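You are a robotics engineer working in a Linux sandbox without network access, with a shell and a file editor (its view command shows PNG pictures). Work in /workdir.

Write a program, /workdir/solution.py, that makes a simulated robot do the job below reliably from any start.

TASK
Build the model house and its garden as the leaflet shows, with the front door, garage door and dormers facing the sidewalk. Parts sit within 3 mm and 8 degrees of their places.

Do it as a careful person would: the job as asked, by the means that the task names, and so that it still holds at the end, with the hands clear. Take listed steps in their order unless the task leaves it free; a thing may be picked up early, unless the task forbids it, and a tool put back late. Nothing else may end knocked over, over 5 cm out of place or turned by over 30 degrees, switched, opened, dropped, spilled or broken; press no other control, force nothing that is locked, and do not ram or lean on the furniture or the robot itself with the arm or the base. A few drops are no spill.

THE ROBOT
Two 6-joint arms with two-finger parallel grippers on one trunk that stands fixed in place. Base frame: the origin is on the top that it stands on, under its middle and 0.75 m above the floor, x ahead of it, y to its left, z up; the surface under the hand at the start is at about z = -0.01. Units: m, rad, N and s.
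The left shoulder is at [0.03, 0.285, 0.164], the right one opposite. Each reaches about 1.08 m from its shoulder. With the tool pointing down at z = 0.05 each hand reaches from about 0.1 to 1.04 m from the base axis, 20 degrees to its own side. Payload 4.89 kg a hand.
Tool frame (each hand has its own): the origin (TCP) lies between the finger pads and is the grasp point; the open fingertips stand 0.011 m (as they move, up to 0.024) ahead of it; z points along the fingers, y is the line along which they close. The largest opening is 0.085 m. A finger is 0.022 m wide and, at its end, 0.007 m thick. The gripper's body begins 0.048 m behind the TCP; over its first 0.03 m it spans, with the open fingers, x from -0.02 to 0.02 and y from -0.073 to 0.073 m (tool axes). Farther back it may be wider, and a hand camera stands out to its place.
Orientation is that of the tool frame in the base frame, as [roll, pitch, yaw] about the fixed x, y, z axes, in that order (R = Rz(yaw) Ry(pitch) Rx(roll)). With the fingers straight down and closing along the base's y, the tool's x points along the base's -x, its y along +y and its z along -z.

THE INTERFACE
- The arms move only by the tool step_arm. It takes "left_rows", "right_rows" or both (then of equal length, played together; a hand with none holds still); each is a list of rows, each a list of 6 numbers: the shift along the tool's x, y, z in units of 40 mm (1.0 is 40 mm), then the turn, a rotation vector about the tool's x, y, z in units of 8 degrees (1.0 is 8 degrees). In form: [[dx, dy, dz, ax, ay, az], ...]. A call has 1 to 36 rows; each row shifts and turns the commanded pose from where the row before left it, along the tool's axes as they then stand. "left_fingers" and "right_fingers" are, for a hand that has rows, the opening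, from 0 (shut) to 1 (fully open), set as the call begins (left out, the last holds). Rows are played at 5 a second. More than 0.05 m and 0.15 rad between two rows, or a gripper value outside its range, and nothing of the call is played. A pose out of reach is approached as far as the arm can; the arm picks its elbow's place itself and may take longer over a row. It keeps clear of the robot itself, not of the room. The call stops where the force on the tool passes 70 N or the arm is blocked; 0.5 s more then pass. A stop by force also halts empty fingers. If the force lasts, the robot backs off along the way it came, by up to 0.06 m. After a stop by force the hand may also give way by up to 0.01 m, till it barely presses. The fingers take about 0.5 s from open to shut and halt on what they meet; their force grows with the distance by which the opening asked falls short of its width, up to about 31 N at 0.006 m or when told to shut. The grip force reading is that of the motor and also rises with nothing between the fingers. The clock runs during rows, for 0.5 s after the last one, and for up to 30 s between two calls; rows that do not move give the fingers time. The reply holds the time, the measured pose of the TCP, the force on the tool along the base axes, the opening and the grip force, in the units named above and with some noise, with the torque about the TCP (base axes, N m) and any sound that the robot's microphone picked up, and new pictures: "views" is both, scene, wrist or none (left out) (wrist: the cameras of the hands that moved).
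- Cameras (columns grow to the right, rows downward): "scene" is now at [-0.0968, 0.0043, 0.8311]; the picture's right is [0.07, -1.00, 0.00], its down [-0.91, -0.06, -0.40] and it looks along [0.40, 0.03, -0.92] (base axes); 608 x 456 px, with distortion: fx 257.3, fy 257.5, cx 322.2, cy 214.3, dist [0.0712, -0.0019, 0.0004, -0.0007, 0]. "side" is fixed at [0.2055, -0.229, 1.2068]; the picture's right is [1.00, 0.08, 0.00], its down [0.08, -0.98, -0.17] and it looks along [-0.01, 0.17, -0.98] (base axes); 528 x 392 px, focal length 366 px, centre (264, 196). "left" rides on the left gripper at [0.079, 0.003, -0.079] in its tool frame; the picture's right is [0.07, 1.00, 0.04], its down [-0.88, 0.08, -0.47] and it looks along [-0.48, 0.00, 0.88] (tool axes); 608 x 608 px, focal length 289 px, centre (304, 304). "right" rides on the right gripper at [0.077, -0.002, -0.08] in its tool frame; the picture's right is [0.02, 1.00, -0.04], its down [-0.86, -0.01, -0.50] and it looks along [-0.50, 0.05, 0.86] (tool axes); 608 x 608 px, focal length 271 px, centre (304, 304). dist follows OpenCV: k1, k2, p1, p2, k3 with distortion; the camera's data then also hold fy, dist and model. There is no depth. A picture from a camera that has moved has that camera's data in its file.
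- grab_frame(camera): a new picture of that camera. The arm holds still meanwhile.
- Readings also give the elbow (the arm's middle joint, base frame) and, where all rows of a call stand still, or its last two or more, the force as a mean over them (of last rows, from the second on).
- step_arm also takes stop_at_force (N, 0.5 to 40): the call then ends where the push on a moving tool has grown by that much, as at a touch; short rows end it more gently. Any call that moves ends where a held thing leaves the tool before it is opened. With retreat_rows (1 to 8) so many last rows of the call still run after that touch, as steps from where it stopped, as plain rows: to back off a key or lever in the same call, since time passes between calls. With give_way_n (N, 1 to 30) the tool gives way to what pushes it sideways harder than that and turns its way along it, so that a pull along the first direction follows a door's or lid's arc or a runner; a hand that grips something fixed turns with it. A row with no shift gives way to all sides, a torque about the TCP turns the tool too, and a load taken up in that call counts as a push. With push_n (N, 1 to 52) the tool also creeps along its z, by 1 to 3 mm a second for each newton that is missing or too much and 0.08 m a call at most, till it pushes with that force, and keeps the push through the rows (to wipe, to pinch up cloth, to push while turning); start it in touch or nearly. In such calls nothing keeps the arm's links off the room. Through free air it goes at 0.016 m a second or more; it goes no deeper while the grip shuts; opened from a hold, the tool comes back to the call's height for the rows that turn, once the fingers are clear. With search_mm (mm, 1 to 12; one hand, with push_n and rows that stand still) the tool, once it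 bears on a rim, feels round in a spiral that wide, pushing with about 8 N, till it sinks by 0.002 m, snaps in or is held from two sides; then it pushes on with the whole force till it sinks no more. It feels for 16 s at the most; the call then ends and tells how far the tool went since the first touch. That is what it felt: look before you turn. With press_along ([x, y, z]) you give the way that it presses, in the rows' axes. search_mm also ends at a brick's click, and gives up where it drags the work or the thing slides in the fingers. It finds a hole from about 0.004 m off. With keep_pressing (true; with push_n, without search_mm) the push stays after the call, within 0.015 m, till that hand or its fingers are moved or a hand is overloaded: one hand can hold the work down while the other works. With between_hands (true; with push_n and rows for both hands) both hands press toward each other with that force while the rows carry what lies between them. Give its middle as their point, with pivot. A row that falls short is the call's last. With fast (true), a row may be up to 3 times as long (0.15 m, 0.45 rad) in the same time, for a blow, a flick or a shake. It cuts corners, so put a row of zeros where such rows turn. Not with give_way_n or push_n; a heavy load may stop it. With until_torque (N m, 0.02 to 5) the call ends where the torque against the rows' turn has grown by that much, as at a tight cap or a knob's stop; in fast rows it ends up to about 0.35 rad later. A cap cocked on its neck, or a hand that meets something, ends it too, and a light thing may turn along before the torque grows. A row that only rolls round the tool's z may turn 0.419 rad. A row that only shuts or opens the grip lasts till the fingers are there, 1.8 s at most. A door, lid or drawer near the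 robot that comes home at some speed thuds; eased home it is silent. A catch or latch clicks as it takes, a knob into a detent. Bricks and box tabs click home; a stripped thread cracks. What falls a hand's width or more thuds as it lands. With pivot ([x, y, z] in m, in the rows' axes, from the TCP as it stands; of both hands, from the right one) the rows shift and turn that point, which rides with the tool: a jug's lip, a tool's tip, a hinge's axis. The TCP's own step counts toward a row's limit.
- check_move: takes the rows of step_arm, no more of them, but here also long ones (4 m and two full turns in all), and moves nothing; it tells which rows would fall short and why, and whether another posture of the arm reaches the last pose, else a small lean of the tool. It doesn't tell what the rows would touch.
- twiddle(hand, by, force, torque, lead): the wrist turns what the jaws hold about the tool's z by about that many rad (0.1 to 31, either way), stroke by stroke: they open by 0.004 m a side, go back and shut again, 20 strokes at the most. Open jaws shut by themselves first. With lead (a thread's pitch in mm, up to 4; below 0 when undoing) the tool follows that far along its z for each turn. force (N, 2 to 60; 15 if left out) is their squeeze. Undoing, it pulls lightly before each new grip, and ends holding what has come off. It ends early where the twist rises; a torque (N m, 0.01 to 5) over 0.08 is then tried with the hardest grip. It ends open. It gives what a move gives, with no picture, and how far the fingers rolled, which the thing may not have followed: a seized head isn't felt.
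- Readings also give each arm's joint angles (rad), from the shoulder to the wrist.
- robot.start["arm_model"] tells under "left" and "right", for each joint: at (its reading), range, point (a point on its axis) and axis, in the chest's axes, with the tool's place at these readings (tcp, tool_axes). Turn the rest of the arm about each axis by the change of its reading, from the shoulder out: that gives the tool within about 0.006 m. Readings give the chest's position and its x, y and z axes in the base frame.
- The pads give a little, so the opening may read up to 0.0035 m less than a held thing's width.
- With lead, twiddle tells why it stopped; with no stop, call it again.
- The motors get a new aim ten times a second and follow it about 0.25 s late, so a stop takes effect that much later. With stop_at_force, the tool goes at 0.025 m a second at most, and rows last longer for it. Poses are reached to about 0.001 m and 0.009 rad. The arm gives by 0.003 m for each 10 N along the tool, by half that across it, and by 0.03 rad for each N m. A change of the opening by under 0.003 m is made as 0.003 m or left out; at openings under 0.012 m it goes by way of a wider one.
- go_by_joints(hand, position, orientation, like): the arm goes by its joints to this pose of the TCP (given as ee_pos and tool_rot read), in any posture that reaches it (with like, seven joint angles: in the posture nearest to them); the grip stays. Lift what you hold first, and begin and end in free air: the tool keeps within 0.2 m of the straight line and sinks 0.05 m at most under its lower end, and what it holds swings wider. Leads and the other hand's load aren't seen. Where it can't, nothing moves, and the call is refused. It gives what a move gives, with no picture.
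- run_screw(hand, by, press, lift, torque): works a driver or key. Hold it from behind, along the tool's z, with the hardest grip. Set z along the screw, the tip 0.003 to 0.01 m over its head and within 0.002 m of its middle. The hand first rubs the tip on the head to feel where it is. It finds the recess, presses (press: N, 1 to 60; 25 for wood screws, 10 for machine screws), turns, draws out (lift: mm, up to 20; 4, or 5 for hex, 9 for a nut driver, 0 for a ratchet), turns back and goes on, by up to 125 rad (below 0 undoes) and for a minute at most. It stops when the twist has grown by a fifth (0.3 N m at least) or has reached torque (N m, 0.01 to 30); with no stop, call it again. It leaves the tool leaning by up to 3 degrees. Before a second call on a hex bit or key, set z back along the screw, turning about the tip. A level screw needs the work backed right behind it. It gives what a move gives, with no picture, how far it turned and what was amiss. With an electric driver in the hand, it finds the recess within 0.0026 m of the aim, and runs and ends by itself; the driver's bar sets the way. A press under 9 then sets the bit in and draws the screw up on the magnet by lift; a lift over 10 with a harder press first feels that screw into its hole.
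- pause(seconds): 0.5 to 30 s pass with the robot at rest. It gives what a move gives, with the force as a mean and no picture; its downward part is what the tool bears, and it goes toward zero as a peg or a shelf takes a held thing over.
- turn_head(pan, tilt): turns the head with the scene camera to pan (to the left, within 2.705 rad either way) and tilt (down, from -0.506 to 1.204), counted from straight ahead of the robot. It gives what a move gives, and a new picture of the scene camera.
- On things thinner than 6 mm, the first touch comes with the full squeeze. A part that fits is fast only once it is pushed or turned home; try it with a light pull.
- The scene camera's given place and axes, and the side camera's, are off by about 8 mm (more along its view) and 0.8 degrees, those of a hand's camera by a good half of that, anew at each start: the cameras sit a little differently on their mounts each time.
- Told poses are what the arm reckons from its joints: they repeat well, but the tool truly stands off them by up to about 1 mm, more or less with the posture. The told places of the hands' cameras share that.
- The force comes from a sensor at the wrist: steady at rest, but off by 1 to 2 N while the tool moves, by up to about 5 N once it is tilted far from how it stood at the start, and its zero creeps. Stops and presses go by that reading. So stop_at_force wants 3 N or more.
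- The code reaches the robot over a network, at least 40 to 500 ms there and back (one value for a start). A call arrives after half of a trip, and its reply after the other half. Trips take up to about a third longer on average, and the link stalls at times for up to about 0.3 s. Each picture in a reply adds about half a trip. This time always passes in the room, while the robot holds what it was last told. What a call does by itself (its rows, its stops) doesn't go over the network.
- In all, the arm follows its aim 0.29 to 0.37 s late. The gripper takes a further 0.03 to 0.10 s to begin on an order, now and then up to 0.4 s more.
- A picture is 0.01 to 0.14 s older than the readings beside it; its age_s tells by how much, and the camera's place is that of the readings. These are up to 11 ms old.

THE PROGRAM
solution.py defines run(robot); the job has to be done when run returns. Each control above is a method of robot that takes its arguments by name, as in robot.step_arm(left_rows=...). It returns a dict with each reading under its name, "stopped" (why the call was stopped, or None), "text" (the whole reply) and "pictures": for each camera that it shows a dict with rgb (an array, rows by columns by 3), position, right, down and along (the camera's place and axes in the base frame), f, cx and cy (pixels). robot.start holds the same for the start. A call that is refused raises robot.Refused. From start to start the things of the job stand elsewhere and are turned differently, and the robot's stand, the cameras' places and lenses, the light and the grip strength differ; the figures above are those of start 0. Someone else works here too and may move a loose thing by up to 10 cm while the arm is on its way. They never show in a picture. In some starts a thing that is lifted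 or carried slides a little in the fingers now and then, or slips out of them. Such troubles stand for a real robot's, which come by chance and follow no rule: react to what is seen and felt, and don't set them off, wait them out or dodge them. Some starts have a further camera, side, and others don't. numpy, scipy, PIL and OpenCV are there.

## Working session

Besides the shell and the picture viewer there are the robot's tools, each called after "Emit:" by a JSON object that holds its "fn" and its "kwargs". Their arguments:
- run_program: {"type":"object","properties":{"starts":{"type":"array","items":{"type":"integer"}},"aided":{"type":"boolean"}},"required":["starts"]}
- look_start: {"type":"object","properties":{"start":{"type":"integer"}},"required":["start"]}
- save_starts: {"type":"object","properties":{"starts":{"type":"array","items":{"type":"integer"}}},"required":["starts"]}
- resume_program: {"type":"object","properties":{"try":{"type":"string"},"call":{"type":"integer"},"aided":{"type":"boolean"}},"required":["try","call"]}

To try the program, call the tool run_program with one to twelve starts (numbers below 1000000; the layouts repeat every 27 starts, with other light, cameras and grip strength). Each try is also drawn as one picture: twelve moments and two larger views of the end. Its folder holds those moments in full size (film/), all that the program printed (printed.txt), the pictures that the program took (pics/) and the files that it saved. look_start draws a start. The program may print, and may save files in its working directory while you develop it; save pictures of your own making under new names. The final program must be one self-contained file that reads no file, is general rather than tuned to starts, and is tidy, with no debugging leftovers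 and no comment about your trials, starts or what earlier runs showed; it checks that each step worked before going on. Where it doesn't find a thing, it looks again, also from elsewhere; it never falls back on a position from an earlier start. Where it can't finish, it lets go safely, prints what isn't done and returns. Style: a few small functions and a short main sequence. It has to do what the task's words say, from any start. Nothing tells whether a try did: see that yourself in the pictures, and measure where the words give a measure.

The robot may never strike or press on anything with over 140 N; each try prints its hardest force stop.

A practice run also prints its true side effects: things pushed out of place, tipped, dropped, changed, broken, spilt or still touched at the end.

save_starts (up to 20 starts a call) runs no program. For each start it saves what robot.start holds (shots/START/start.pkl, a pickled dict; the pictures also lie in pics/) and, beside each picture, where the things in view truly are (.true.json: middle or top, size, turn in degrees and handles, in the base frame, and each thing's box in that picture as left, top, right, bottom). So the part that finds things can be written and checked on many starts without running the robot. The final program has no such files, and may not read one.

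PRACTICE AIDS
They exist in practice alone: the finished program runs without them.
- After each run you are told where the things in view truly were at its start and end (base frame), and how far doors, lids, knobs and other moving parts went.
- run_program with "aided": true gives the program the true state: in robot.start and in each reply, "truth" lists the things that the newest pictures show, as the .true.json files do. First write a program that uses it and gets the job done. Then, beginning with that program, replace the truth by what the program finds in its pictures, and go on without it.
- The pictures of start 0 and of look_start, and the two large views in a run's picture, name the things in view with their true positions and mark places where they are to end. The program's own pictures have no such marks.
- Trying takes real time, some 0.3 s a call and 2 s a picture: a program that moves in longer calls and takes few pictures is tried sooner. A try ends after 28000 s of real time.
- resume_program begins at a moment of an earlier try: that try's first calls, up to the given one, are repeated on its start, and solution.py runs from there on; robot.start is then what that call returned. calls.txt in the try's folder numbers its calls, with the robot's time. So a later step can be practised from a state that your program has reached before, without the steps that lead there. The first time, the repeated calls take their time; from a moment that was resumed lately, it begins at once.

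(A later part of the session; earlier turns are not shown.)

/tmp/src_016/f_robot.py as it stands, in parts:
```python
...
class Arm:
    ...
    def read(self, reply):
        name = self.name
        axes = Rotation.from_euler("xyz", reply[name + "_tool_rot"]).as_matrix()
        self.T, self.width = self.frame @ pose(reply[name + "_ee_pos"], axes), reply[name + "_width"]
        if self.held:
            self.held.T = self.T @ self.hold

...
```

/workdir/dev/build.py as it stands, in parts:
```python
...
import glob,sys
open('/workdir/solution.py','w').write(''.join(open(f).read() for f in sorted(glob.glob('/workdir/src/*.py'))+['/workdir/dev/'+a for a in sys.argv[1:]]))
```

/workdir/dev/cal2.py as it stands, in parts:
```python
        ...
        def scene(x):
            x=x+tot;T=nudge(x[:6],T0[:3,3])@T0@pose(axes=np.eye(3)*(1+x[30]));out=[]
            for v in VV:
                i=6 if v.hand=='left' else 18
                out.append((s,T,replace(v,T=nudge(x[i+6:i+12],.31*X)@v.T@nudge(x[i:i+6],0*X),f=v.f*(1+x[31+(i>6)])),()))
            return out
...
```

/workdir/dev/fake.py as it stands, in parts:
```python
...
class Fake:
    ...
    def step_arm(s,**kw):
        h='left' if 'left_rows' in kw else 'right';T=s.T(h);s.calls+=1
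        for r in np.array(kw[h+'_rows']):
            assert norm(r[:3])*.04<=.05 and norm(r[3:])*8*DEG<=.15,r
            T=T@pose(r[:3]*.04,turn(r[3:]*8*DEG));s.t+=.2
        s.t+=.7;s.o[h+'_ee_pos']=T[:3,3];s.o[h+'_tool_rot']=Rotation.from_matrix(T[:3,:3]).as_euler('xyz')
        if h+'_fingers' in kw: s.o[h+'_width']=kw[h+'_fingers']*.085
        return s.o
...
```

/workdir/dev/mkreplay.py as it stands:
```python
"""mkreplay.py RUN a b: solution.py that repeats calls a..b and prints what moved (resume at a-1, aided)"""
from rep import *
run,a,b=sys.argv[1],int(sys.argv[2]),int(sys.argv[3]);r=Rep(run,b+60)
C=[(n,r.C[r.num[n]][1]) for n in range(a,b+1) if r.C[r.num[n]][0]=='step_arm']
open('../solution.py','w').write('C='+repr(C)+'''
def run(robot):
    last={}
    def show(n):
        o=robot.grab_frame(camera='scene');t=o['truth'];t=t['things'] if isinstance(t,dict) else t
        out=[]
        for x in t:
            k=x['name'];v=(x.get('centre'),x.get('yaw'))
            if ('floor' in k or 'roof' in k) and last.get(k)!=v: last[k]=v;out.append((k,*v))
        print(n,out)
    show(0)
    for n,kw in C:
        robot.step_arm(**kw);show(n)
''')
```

```bash
cd /workdir/dev; python3 mkreplay.py 016_start157 276 285; python3 - <<'EOF'
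s=open('/workdir/solution.py').read()
s=s.replace("""    for n,kw in C:
        robot.step_arm(**kw);show(n)""","""    for n,kw in C[:-1]:
        robot.step_arm(**kw)
    for row in C[-1][1]['right_rows']:
        o=robot.step_arm(right_rows=[row]);show((o['right_ee_pos'][2],o['right_force'][2],o['right_wrist_torque']))""")
open('/workdir/solution.py','w').write(s)
EOF
```

```text
(no output)
```

Emit:
{"fn": "resume_program", "kwargs": {"try": "016_start157", "call": 275, "aided": true}}

```text
start 157: the program ran to its end; ended at 749 s after 32 calls; force stops 0; side effects: main roof is still touched; picture: runs/018_start157/film.png
truly, at the start (base frame, m): brick ground floor middle [0.395, 0.17, 0.015], turned 167.0 degrees; upper floor middle [0.257, 0.21, 0.011], turned -102.0 degrees; main roof middle [0.11, 0.286, 0.01], turned -126.0 degrees; dormer middle [0.332, -0.266, 0.009], turned -121.0 degrees; dormer middle [0.373, -0.253, 0.009], turned -75.0 degrees; chimney middle [0.343, -0.39, 0.011], turned -42.0 degrees; brick garage middle [0.243, 0.36, 0.012], turned -56.0 degrees; garage roof middle [0.458, 0.37, 0.006], turned -80.0 degrees; porch deck middle [0.178, -0.429, 0.0], turned -169.0 degrees; porch roof middle [0.091, -0.198, 0.003], turned 53.0 degrees; porch column middle [0.183, -0.182, 0.012], turned -146.0 degrees; porch column middle [0.375, -0.295, 0.012], turned 0.0 degrees; round model tree middle [0.559, -0.402, 0.024], turned -19.0 degrees; round model tree middle [0.283, -0.56, 0.024], turned 87.0 degrees; model cypress middle [0.301, -0.348, 0.034], turned 123.0 degrees; model hedge middle [0.594, -0.317, 0.003], turned -30.0 degrees
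truly, at the end (base frame, m): brick ground floor middle [0.329, -0.024, 0.032], turned -83.0 degrees; upper floor middle [0.329, -0.025, 0.066], turned -83.0 degrees; main roof middle [0.11, 0.286, 0.102], turned -127.0 degrees; dormer middle [0.332, -0.266, 0.009], turned -121.0 degrees; dormer middle [0.373, -0.253, 0.009], turned -75.0 degrees; chimney middle [0.343, -0.39, 0.011], turned -42.0 degrees; brick garage middle [0.337, -0.124, 0.029], turned -82.0 degrees; garage roof middle [0.337, -0.124, 0.054], turned -82.0 degrees; porch deck middle [0.288, -0.016, 0.013], turned 97.0 degrees; porch roof middle [0.287, -0.016, 0.053], turned 97.0 degrees; porch column middle [0.286, 0.002, 0.029], turned -83.0 degrees; round model tree middle [0.559, -0.402, 0.024], turned -19.0 degrees; round model tree middle [0.283, -0.56, 0.024], turned 87.0 degrees; model cypress middle [0.301, -0.348, 0.034], turned 123.0 degrees; model hedge middle [0.594, -0.317, 0.003], turned -30.0 degrees; picket fence middle [0.22, -0.29, 0.004], turned 107.0 degrees
0 [('brick ground floor', [0.329, -0.024, 0.032], -83.0), ('upper floor', [0.329, -0.025, 0.066], -83.0), ('main roof', [0.11, 0.286, 0.01], -126.0), ('garage roof', [0.337, -0.124, 0.054], -82.0), ('porch roof', [0.287, -0.016, 0.053], 97.0)]
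(0.0192, -1.0, [0.09, 0.09, 0.02]) [('main roof', [0.11, 0.286, 0.013], -126.0)]
(0.0284, -0.7, [0.09, 0.09, 0.03]) [('main roof', [0.11, 0.286, 0.022], -126.0)]
(0.0396, -0.7, [0.13, 0.07, 0.02]) [('main roof', [0.11, 0.286, 0.034], -126.0)]
(0.0504, -1.9, [0.04, 0.11, -0.02]) [('main roof', [0.11, 0.286, 0.043], -126.0)]
(0.0623, -1.6, [-0.01, 0.04, -0.08]) [('main roof', [0.111, 0.288, 0.051], -127.0)]
(0.0734, -1.8, [0.04, 0.01, -0.13]) [('main roof', [0.111, 0.288, 0.059], -127.0)]
(0.0851, -1.8, [0.09, 0.04, -0.04]) [('main roof', [0.112, 0.288, 0.066], -127.0)]
(0.0964, -2.1, [0.0, 0.07, -0.06]) [('main roof', [0.111, 0.287, 0.074], -127.0)]
(0.1087, -1.6, [0.07, 0.03, -0.03]) [('main roof', [0.111, 0.287, 0.083], -127.0)]
(0.1193, -1.5, [0.0, 0.0, -0.06]) [('main roof', [0.11, 0.286, 0.091], -127.0)]
(0.1288, -1.4, [0.06, -0.01, -0.02]) [('main roof', [0.11, 0.287, 0.099], -127.0)]
(0.1316, -0.9, [0.11, 0.08, 0.04]) [('main roof', [0.11, 0.286, 0.102], -127.0)]
```

```bash
cd /workdir; ls runs/018_start157/film runs/018_start157/pics | tr '\n' ' '; python3 -c "
import cv2,numpy as np
a=cv2.imread('runs/018_start157/film.png');print(a.shape)
import glob
f=sorted(glob.glob('runs/018_start157/pics/*scene.png'))[-1];b=cv2.imread(f)[200:400,60:300]
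cv2.imwrite('view/a.png',np.hstack([a[600:,740:1180],cv2.resize(b,(480,400))]))"
```

```text
runs/018_start157/film: 00_704s.png 01_704s.png 02_739s.png 03_740s.png 04_741s.png 05_742s.png 06_744s.png 07_745s.png 08_746s.png 09_747s.png 10_749s.png 11_749s.png  runs/018_start157/pics: 319_left.json 319_left.png 320_scene.json 320_scene.png 329_scene.json 329_scene.png 331_scene.json 331_scene.png 333_scene.json 333_scene.png 335_scene.json 335_scene.png 337_scene.json 337_scene.png 339_scene.json 339_scene.png 341_scene.json 341_scene.png 343_scene.json 343_scene.png 345_scene.json 345_scene.png 347_scene.json 347_scene.png 349_scene.json 349_scene.png 351_scene.json 351_scene.png (1000, 1280, 3)
```

View /workdir/view/a.png

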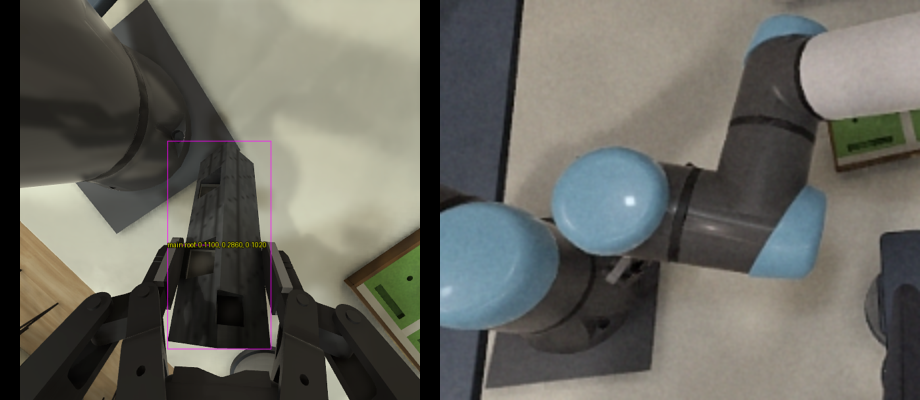

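```bash
cd /workdir; wc -l src/*.py
```

```text
   76 src/a_geometry.py
  122 src/b_shapes.py
  116 src/c_kit.py
  200 src/d_vision.py
  180 src/e_finding.py
  197 src/f_robot.py
  328 src/g_scene.py
  274 src/h_handling.py
  110 src/i_main.py
 1603 total
```

```bash
cd /workdir; cat src/a_geometry.py src/b_shapes.py src/c_kit.py
```

```text
"""Builds the model house and its garden, step by step as in the leaflet."""
from collections import Counter
from dataclasses import dataclass, replace
from functools import cache, partial
from itertools import pairwise, product

import cv2
import numpy as np
from scipy import ndimage
from scipy.optimize import minimize
from scipy.spatial import ConvexHull, KDTree
from scipy.spatial.transform import Rotation


class Setback(Exception):
    """A move or a check didn't turn out as it should."""


# ------------------------------------------------------------------ geometry

X, Y, Z = np.eye(3)
DEG = np.pi / 180
DOWN = np.diag([-1.0, 1.0, -1.0])
norm, inv = np.linalg.norm, np.linalg.inv


def unit(v):
    return v / np.maximum(norm(v, axis=-1, keepdims=True), 1e-12)


def dot(a, b):
    return np.einsum("...i,...i", a, b)


def pose(place=(0, 0, 0), axes=np.eye(3)):
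    """A 4 x 4 pose, or one for each of many places."""
    T = np.zeros(np.shape(place)[:-1] + (4, 4))
    T[..., :3, :3], T[..., :3, 3], T[..., 3, 3] = axes, place, 1
    return T


def place_of(T):
    return T[..., :3, 3]


def axes_of(T):
    """The rotation of a pose that may also hold a scale."""
    return unit(T[..., :3, :3])


def turn(vector):
    return Rotation.from_rotvec(vector).as_matrix()


def turn_of(T):
    return Rotation.from_matrix(axes_of(T)).as_rotvec()


def heading(angle):
    return np.stack([np.cos(angle), np.sin(angle), 0 * angle], -1)


def apply(T, points):
    """The points, given in the frame of a pose (or of each of many), in the frame around it."""
    turned_points = np.asarray(points, float) @ np.swapaxes(T[..., :3, :3], -1, -2)
    return turned_points + (T[:, None, :3, 3] if T.ndim == 3 else T[:3, 3])


def raised(T, height):
    return pose(np.multiply.outer(height, Z)) @ T


def nudge(step, about=(0, 0, 0)):
    """The motion that turns by step[3:6] about a point and shifts by step[:3]."""
    R = turn(step[3:6])
    return pose(step[:3] + (about - R @ about), R)


# -------------------------------------------------- shapes, in the kit's own mm


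def rect(x0, x1, y0, y1, z):
    return np.array([(x0, y0, z), (x1, y0, z), (x1, y1, z), (x0, y1, z)], float)


def patch(length, width, z, x=0, y=0):
    return rect(x - length / 2, x + length / 2, y - width / 2, y + width / 2, z)


def circle(radius, z, x=0, y=0, sides=12):
    a = np.arange(sides) * 2 * np.pi / sides
    return np.c_[x + radius * np.cos(a), y + radius * np.sin(a), z + 0 * a]


def box(length, width, z0, z1, x=0, y=0):
    return np.array([patch(length, width, z, x, y) for z in (z0, z1)])


def turned(profile, x=0, y=0, sides=24):
    return np.array([circle(radius, z, x, y, sides) for radius, z in profile])


def gabled(length, width, eaves, ridge):
    """A block under a pitched roof whose ridge runs along x."""
    w = width / 2
    section = [(-w, 0), (w, 0), (w, eaves), (0, ridge), (-w, eaves)]
    return np.array([[(x, y, z) for y, z in section] for x in (-length / 2, length / 2)])


def crosswise(points):
    return points @ turn(90 * DEG * Z).T


def panel(x, width, z0, z1, y):
    """The outline of a door or window in the front (y < 0) or back wall."""
    outline = rect(x - width / 2, x + width / 2, z0, z1, y)[:, [0, 2, 1]]
    return outline if y < 0 else outline[::-1]


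def normal_of(outline):
    return unit(np.cross(outline, np.roll(outline, -1, 0)).sum(0))


def faces_of(rings):
    """The faces of a convex solid given as a stack of rings, as lists of corner numbers."""
    k = np.arange(rings[..., 0].size).reshape(rings.shape[:2])
    n = np.roll(k, -1, 1)
    return [k[0, ::-1], k[-1], *np.stack([k[:-1], n[:-1], n[1:], k[1:]], -1).reshape(-1, 4)]


def spaced(a, b, step):
    count = int(norm(b - a) / step + 0.437) or 1
    return a + (np.arange(count)[:, None] + 0.5) / count * (b - a)


def sides_of(outline):
    return zip(outline, np.roll(outline, -1, 0))


def spread_over(face, step):
    middle, rows = face.mean(0), []
    for a, b in sides_of(face - middle):
        count = int(norm(np.cross(a, unit(b - a))) / step) + 1
        rows += [spaced(t * a, t * b, step) for t in (np.arange(count) + 0.5) / count]
    return middle + np.vstack(rows)


def within(outline, points):
    normal, a = normal_of(outline), outline - points[:, None]
    b = np.roll(a, -1, 1)
    return (abs(a[:, 0] @ normal) < 0.2) & (np.arctan2(np.cross(a, b) @ normal, dot(a, b)).sum(1) > 3)


class Shape:
    """Coloured convex solids with marks drawn on them, and points along their edges and on their skin."""

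    def __init__(self, solids, marks=(), step=2.5, ways=1):
        self.turns = np.array([pose(axes=turn(k * 360 * DEG / ways * Z)) for k in range(ways)])
        self.solids, self.planes, edges, skin = [], [], [], []
        for rings, colour in solids:
            corners, faces = rings.reshape(-1, 3), faces_of(rings)
            normals = np.array([normal_of(corners[f]) for f in faces])
            self.planes.append((normals, (normals @ corners.T).max(1)))
            beside = {ends: n for f, n in zip(faces, normals) for ends in sides_of(f)}
            edges += [(corners[a], corners[b], n, beside[b, a]) for (a, b), n in beside.items() if a < b]
            self.solids.append(np.vstack([corners, *(spaced(corners[a], corners[b], 10) for a, b in beside if a < b)]))
            skin += [(p, n, colour) for f, n in zip(faces, normals) for p in spread_over(corners[f], step)]
        self.skin, self.outward, self.colours = np.transpose(skin, (1, 0, 2))
        for outline, colour in marks:
            edges += [(a, b, *[normal_of(outline)] * 2) for a, b in sides_of(outline)]
            self.colours[within(outline, self.skin)] = colour
        samples = [(p, unit(b - a), n, m) for a, b, n, m in edges for p in spaced(a, b, step)]
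        self.edges, self.along, self.left, self.right = np.transpose(samples, (1, 0, 2))
        bend = dot(self.left, self.right)
        self.sharp = (bend < 0.72) | (bend > 1 - 1e-9)
        self.points = np.vstack([self.edges, self.skin])
        self.corners = np.vstack([rings.reshape(-1, 3) for rings, _ in solids])
        self.middle = (self.corners.min(0) + self.corners.max(0)) / 2
        self.radius = norm(self.corners - self.middle, axis=1).max()

    def hides(self, eye, points, grown=-0.15):
        """Which of the points this shape covers, as seen from the eye."""
        hidden = np.zeros(len(points), bool)
        close = norm(np.cross(self.middle - eye, unit(points - eye)), axis=1) < self.radius + max(grown, 0)
        if close.any():
            for normals, offsets in self.planes:
                speed = (points[close] - eye) @ normals.T + 1e-12
                share = (offsets + grown - normals @ eye) / speed
                enters = np.where(speed < 0, share, 0).max(1, initial=0)
                hidden[close] |= enters < np.where(speed > 0, share, 1).min(1, initial=1)
        return hidden

    def edges_from(self, eye):
        """The numbers of the edge points that show as an outline or a crease from the eye."""
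        sight = unit(eye - self.edges)
        a, b = dot(sight, self.left), dot(sight, self.right)
        shown = np.flatnonzero((a * b < 0) | (self.sharp & (np.minimum(a, b) > 0.15)))
        return shown[~self.hides(eye, self.edges[shown])]


# ------------------------------------------------------------------- the kit
# A part's x runs to the right and its y away from the sidewalk; z = 0 is its underside.
# Colours are shares of the table's colour.

WHITE, GREY, STONE, SLATE = (1.1, 1.1, 1.1), (0.86, 0.87, 0.88), (0.75, 0.75, 0.74), (0.37, 0.38, 0.41)
BRICK, CLAY, BROWN = (0.71, 0.48, 0.42), (0.76, 0.62, 0.55), (0.7, 0.53, 0.41)
CREAM, WOOD, BARK = (1.04, 0.95, 0.77), (0.87, 0.72, 0.54), (0.32, 0.25, 0.21)
GRASS, LEAF, FIR, PANE = (0.47, 0.6, 0.36), (0.36, 0.52, 0.28), (0.29, 0.42, 0.32), (0.6, 0.62, 0.63)
PLATE_HEIGHT, TABLE_SHADE, ROUND = 18, 180, 24


def pegs(apart, z, x=0, y=0):
    return [(turned([(3.9, z), (3.9, z + 5.7)], x + side * apart / 2, y, 12), BROWN) for side in (-1, 1)]


def storey(length, height, pegs_apart, colour, panels, ways=1):
    return Shape([(box(length, 54, 0, height), colour), *pegs(pegs_apart, height)],
                 [(patch(length - 0.1, 53.9, height), CREAM), *panels], ways=ways)


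def tree(crown, colour):
    trunk = turned([(3.9, 0), (3.9, crown[0][1])], sides=12)
    return Shape([(turned(crown), colour), (trunk, BARK)], ways=ROUND)


def roof_pocket(length, width, x, y):
    outline = patch(length, width, 36, x, y)
    return outline - np.outer(abs(outline[:, 1]), Z) * 27.5 / 29.5


def leaning(*outline):
    return np.array(outline) @ [X, turn(-30 * DEG * X) @ Z]


LAWNS = [[(-155, -83), (-48, -83), (-48, -23.8), (-68.4, -23.8), (-68.4, 8), (-100, 8), (-100, 62),
          (50, 62), (50, 57), (111.5, 57), (111.5, 3), (107.5, 3), (107.5, -83), (155, -83), (155, 95),
          (-155, 95)],
         [(-32, -83), (55.5, -83), (55.5, 3), (51.5, 3), (51.5, 8), (-11.6, 8), (-11.6, -23.8), (-32, -23.8)]]
LAWN_MARKS = [(np.array(lawn) @ [X, Y], GRASS) for lawn in LAWNS]
LAWN = Shape([(box(310, 178, -0.1, 0, 0, 6), GRASS)], LAWN_MARKS, step=6)
PLATE = Shape([(box(322, 202, -PLATE_HEIGHT, 0), BARK), *pegs(100, 0, -25, 35), *pegs(32, 0, 81.5, 30)],
              [(rect(-155, 155, -95, 95, 0), STONE), *LAWN_MARKS,
               (patch(56.8, 14.8, 0, 12, -66), GRASS), (patch(70.8, 10.8, 0, -102, -70), GRASS),
               *[(circle(4.2, 0, x, y), FIR) for x, y in ((-132, 62), (-118, -28), (133, -48))]], step=4)

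DECK = Shape([(box(56, 30, 0, 13), BROWN)], [(patch(11.6, 11.6, 13, x), BARK) for x in (-19, 19)], ways=2)
GROUND_FLOOR = storey(150, 40, 76, BRICK, [
    *[(panel(x, 16, 14, 31.5, 27), PANE) for x in (-45, 0, 45)], (panel(-58, 16, 14, 31.5, -27), PANE),
    (panel(-15, 16, 9, 35, -27), PANE), (panel(43.5, 36, 14, 31.5, -27), PANE)])
UPPER_FLOOR = storey(150, 32, 124, CREAM, [
    (panel(x, 14, 9, 25, y), PANE) for x in (-56, -20, 20, 56) for y in (-27, 27)], ways=2)
GARAGE = storey(60, 34, 40, BRICK, [(panel(0, 47, 0.1, 27, -27), WHITE)])
GARAGE_ROOF = Shape([(gabled(60, 58, 8, 26), GREY)], ways=2)
PORCH_ROOF = Shape([(crosswise(gabled(30, 56, 8, 20)), GREY)], ways=2)
MAIN_ROOF = Shape([(gabled(156, 59, 8.5, 36), SLATE)], [
    *[(roof_pocket(22.8, 20.8, x, -14.5), SLATE) for x in (-34, 34)], (roof_pocket(14.8, 14.8, 62, 6), SLATE)])
COLUMN = Shape([(box(10.6, 10.6, 0, 39.8), WHITE)], step=2, ways=4)
CHIMNEY = Shape([(box(13.6, 13.6, 0, 34.3), CLAY), (box(16, 16, 34.3, 37), GREY)], step=2, ways=4)
DORMER = Shape([(crosswise(gabled(20, 22, 24, 32)), GREY)],
               [(panel(0, 14, 10.7, 21, y), PANE) for y in (-10, 10)], step=2, ways=2)
HEDGE = Shape([(box(55, 13.6, 0, 20.4), LEAF)], ways=2)
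FENCE = Shape([(box(70, 10, 0, 6.7), GREY), (box(66, 2, 16, 18.5), GREY),
               *[(box(3.8, 3.4, 6.7, 23, 6.5 * k), GREY) for k in range(-5, 6)]], step=2, ways=2)
ROUND_TREE = tree([(7.7, 26), (15.1, 32), (18, 40), (18, 50), (14.1, 59), (5, 64)], LEAF)
CYPRESS = tree([(5.1, 22), (11, 28), (11, 47.5), (7.3, 69), (1, 86)], FIR)
RACK = Shape([(box(229.5, 69.5, 0, 15), WOOD)], step=4, ways=2)

# Things to keep clear of, in true mm: the robot's post and stands, the room around the table, the leaflet.
POST = Shape([(turned([(56, -15), (56, 50)]), SLATE), (box(105, 56, 50, 105, 20), SLATE),
              (np.array([patch(44, 44, 100, -10), patch(44, 44, 850, -150)]), SLATE)], step=5)
FOOT = Shape([(box(200, 200, -15, 0), SLATE)], step=4)
STAND = Shape([(turned([(78, 0), (78, 100)]), SLATE)], step=5)
ROOM = Shape([(box(1600, 10, 0, 700, 0, 425), WHITE),
              *[(box(10, 480, 0, 300, x, 190), WHITE) for x in (-700, 700)]], step=20)
LEAFLET = Shape([(np.array([rect(-208, 208, 3, 165, 5.2), rect(-208, 208, 153, 160, 265)]), WHITE)], [
    (leaning((84.3, 17.6), (195, 17.6), (195, 85), (84.3, 85)), LEAF),
    (leaning((-36, 44), (52, 23), (74, 58), (40, 78), (-3, 84)), LEAF),
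    (leaning((-195, 218), (-139, 205), (-124, 228), (-174, 238)), LEAF)], step=6)


@dataclass
class Step:
    """A part, its seat on the plate, how deep it sinks in, and what bears it.

    A pocket in a slope has one higher wall, at its back (+) or front (-); a part that leaves
    the fingers little to hold in its seat is let go a small drop above it."""
    name: str
    shape: Shape
    seat: tuple
    depth: float
    bearer: Shape
    wall: float = 0.0
    drop: float = 0.0


STEPS = [
    Step("porch deck", DECK, (-40, -8.5, -4), 4, PLATE),
    Step("ground floor", GROUND_FLOOR, (-25, 35, 0), 6, PLATE),
    Step("garage", GARAGE, (81.5, 30, 0), 6, PLATE),
    Step("garage roof", GARAGE_ROOF, (81.5, 30, 34), 6, GARAGE),
    Step("left column", COLUMN, (-59, -8.5, 0), 9, DECK),
    Step("right column", COLUMN, (-21, -8.5, 0), 9, DECK),
    Step("porch roof", PORCH_ROOF, (-40, -8.5, 35), 5, COLUMN),
    Step("upper floor", UPPER_FLOOR, (-25, 35, 40), 6, GROUND_FLOOR),
    Step("main roof", MAIN_ROOF, (-25, 35, 72), 6, UPPER_FLOOR),
    Step("chimney", CHIMNEY, (37, 41, 90), 5.5, MAIN_ROOF, wall=-12.5),
    Step("left dormer", DORMER, (-59, 20.5, 76), 8.8, MAIN_ROOF, wall=19.4, drop=4.5),
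    Step("right dormer", DORMER, (9, 20.5, 76), 8.8, MAIN_ROOF, wall=19.4, drop=4.5),
    Step("hedge", HEDGE, (12, -66, -5), 5, PLATE),
    Step("fence", FENCE, (-102, -70, -5), 5, PLATE),
    Step("cypress", CYPRESS, (-132, 62, -12), 12, PLATE),
    Step("left round tree", ROUND_TREE, (-118, -28, -12), 12, PLATE),
    Step("right round tree", ROUND_TREE, (133, -48, -12), 12, PLATE),
]
```

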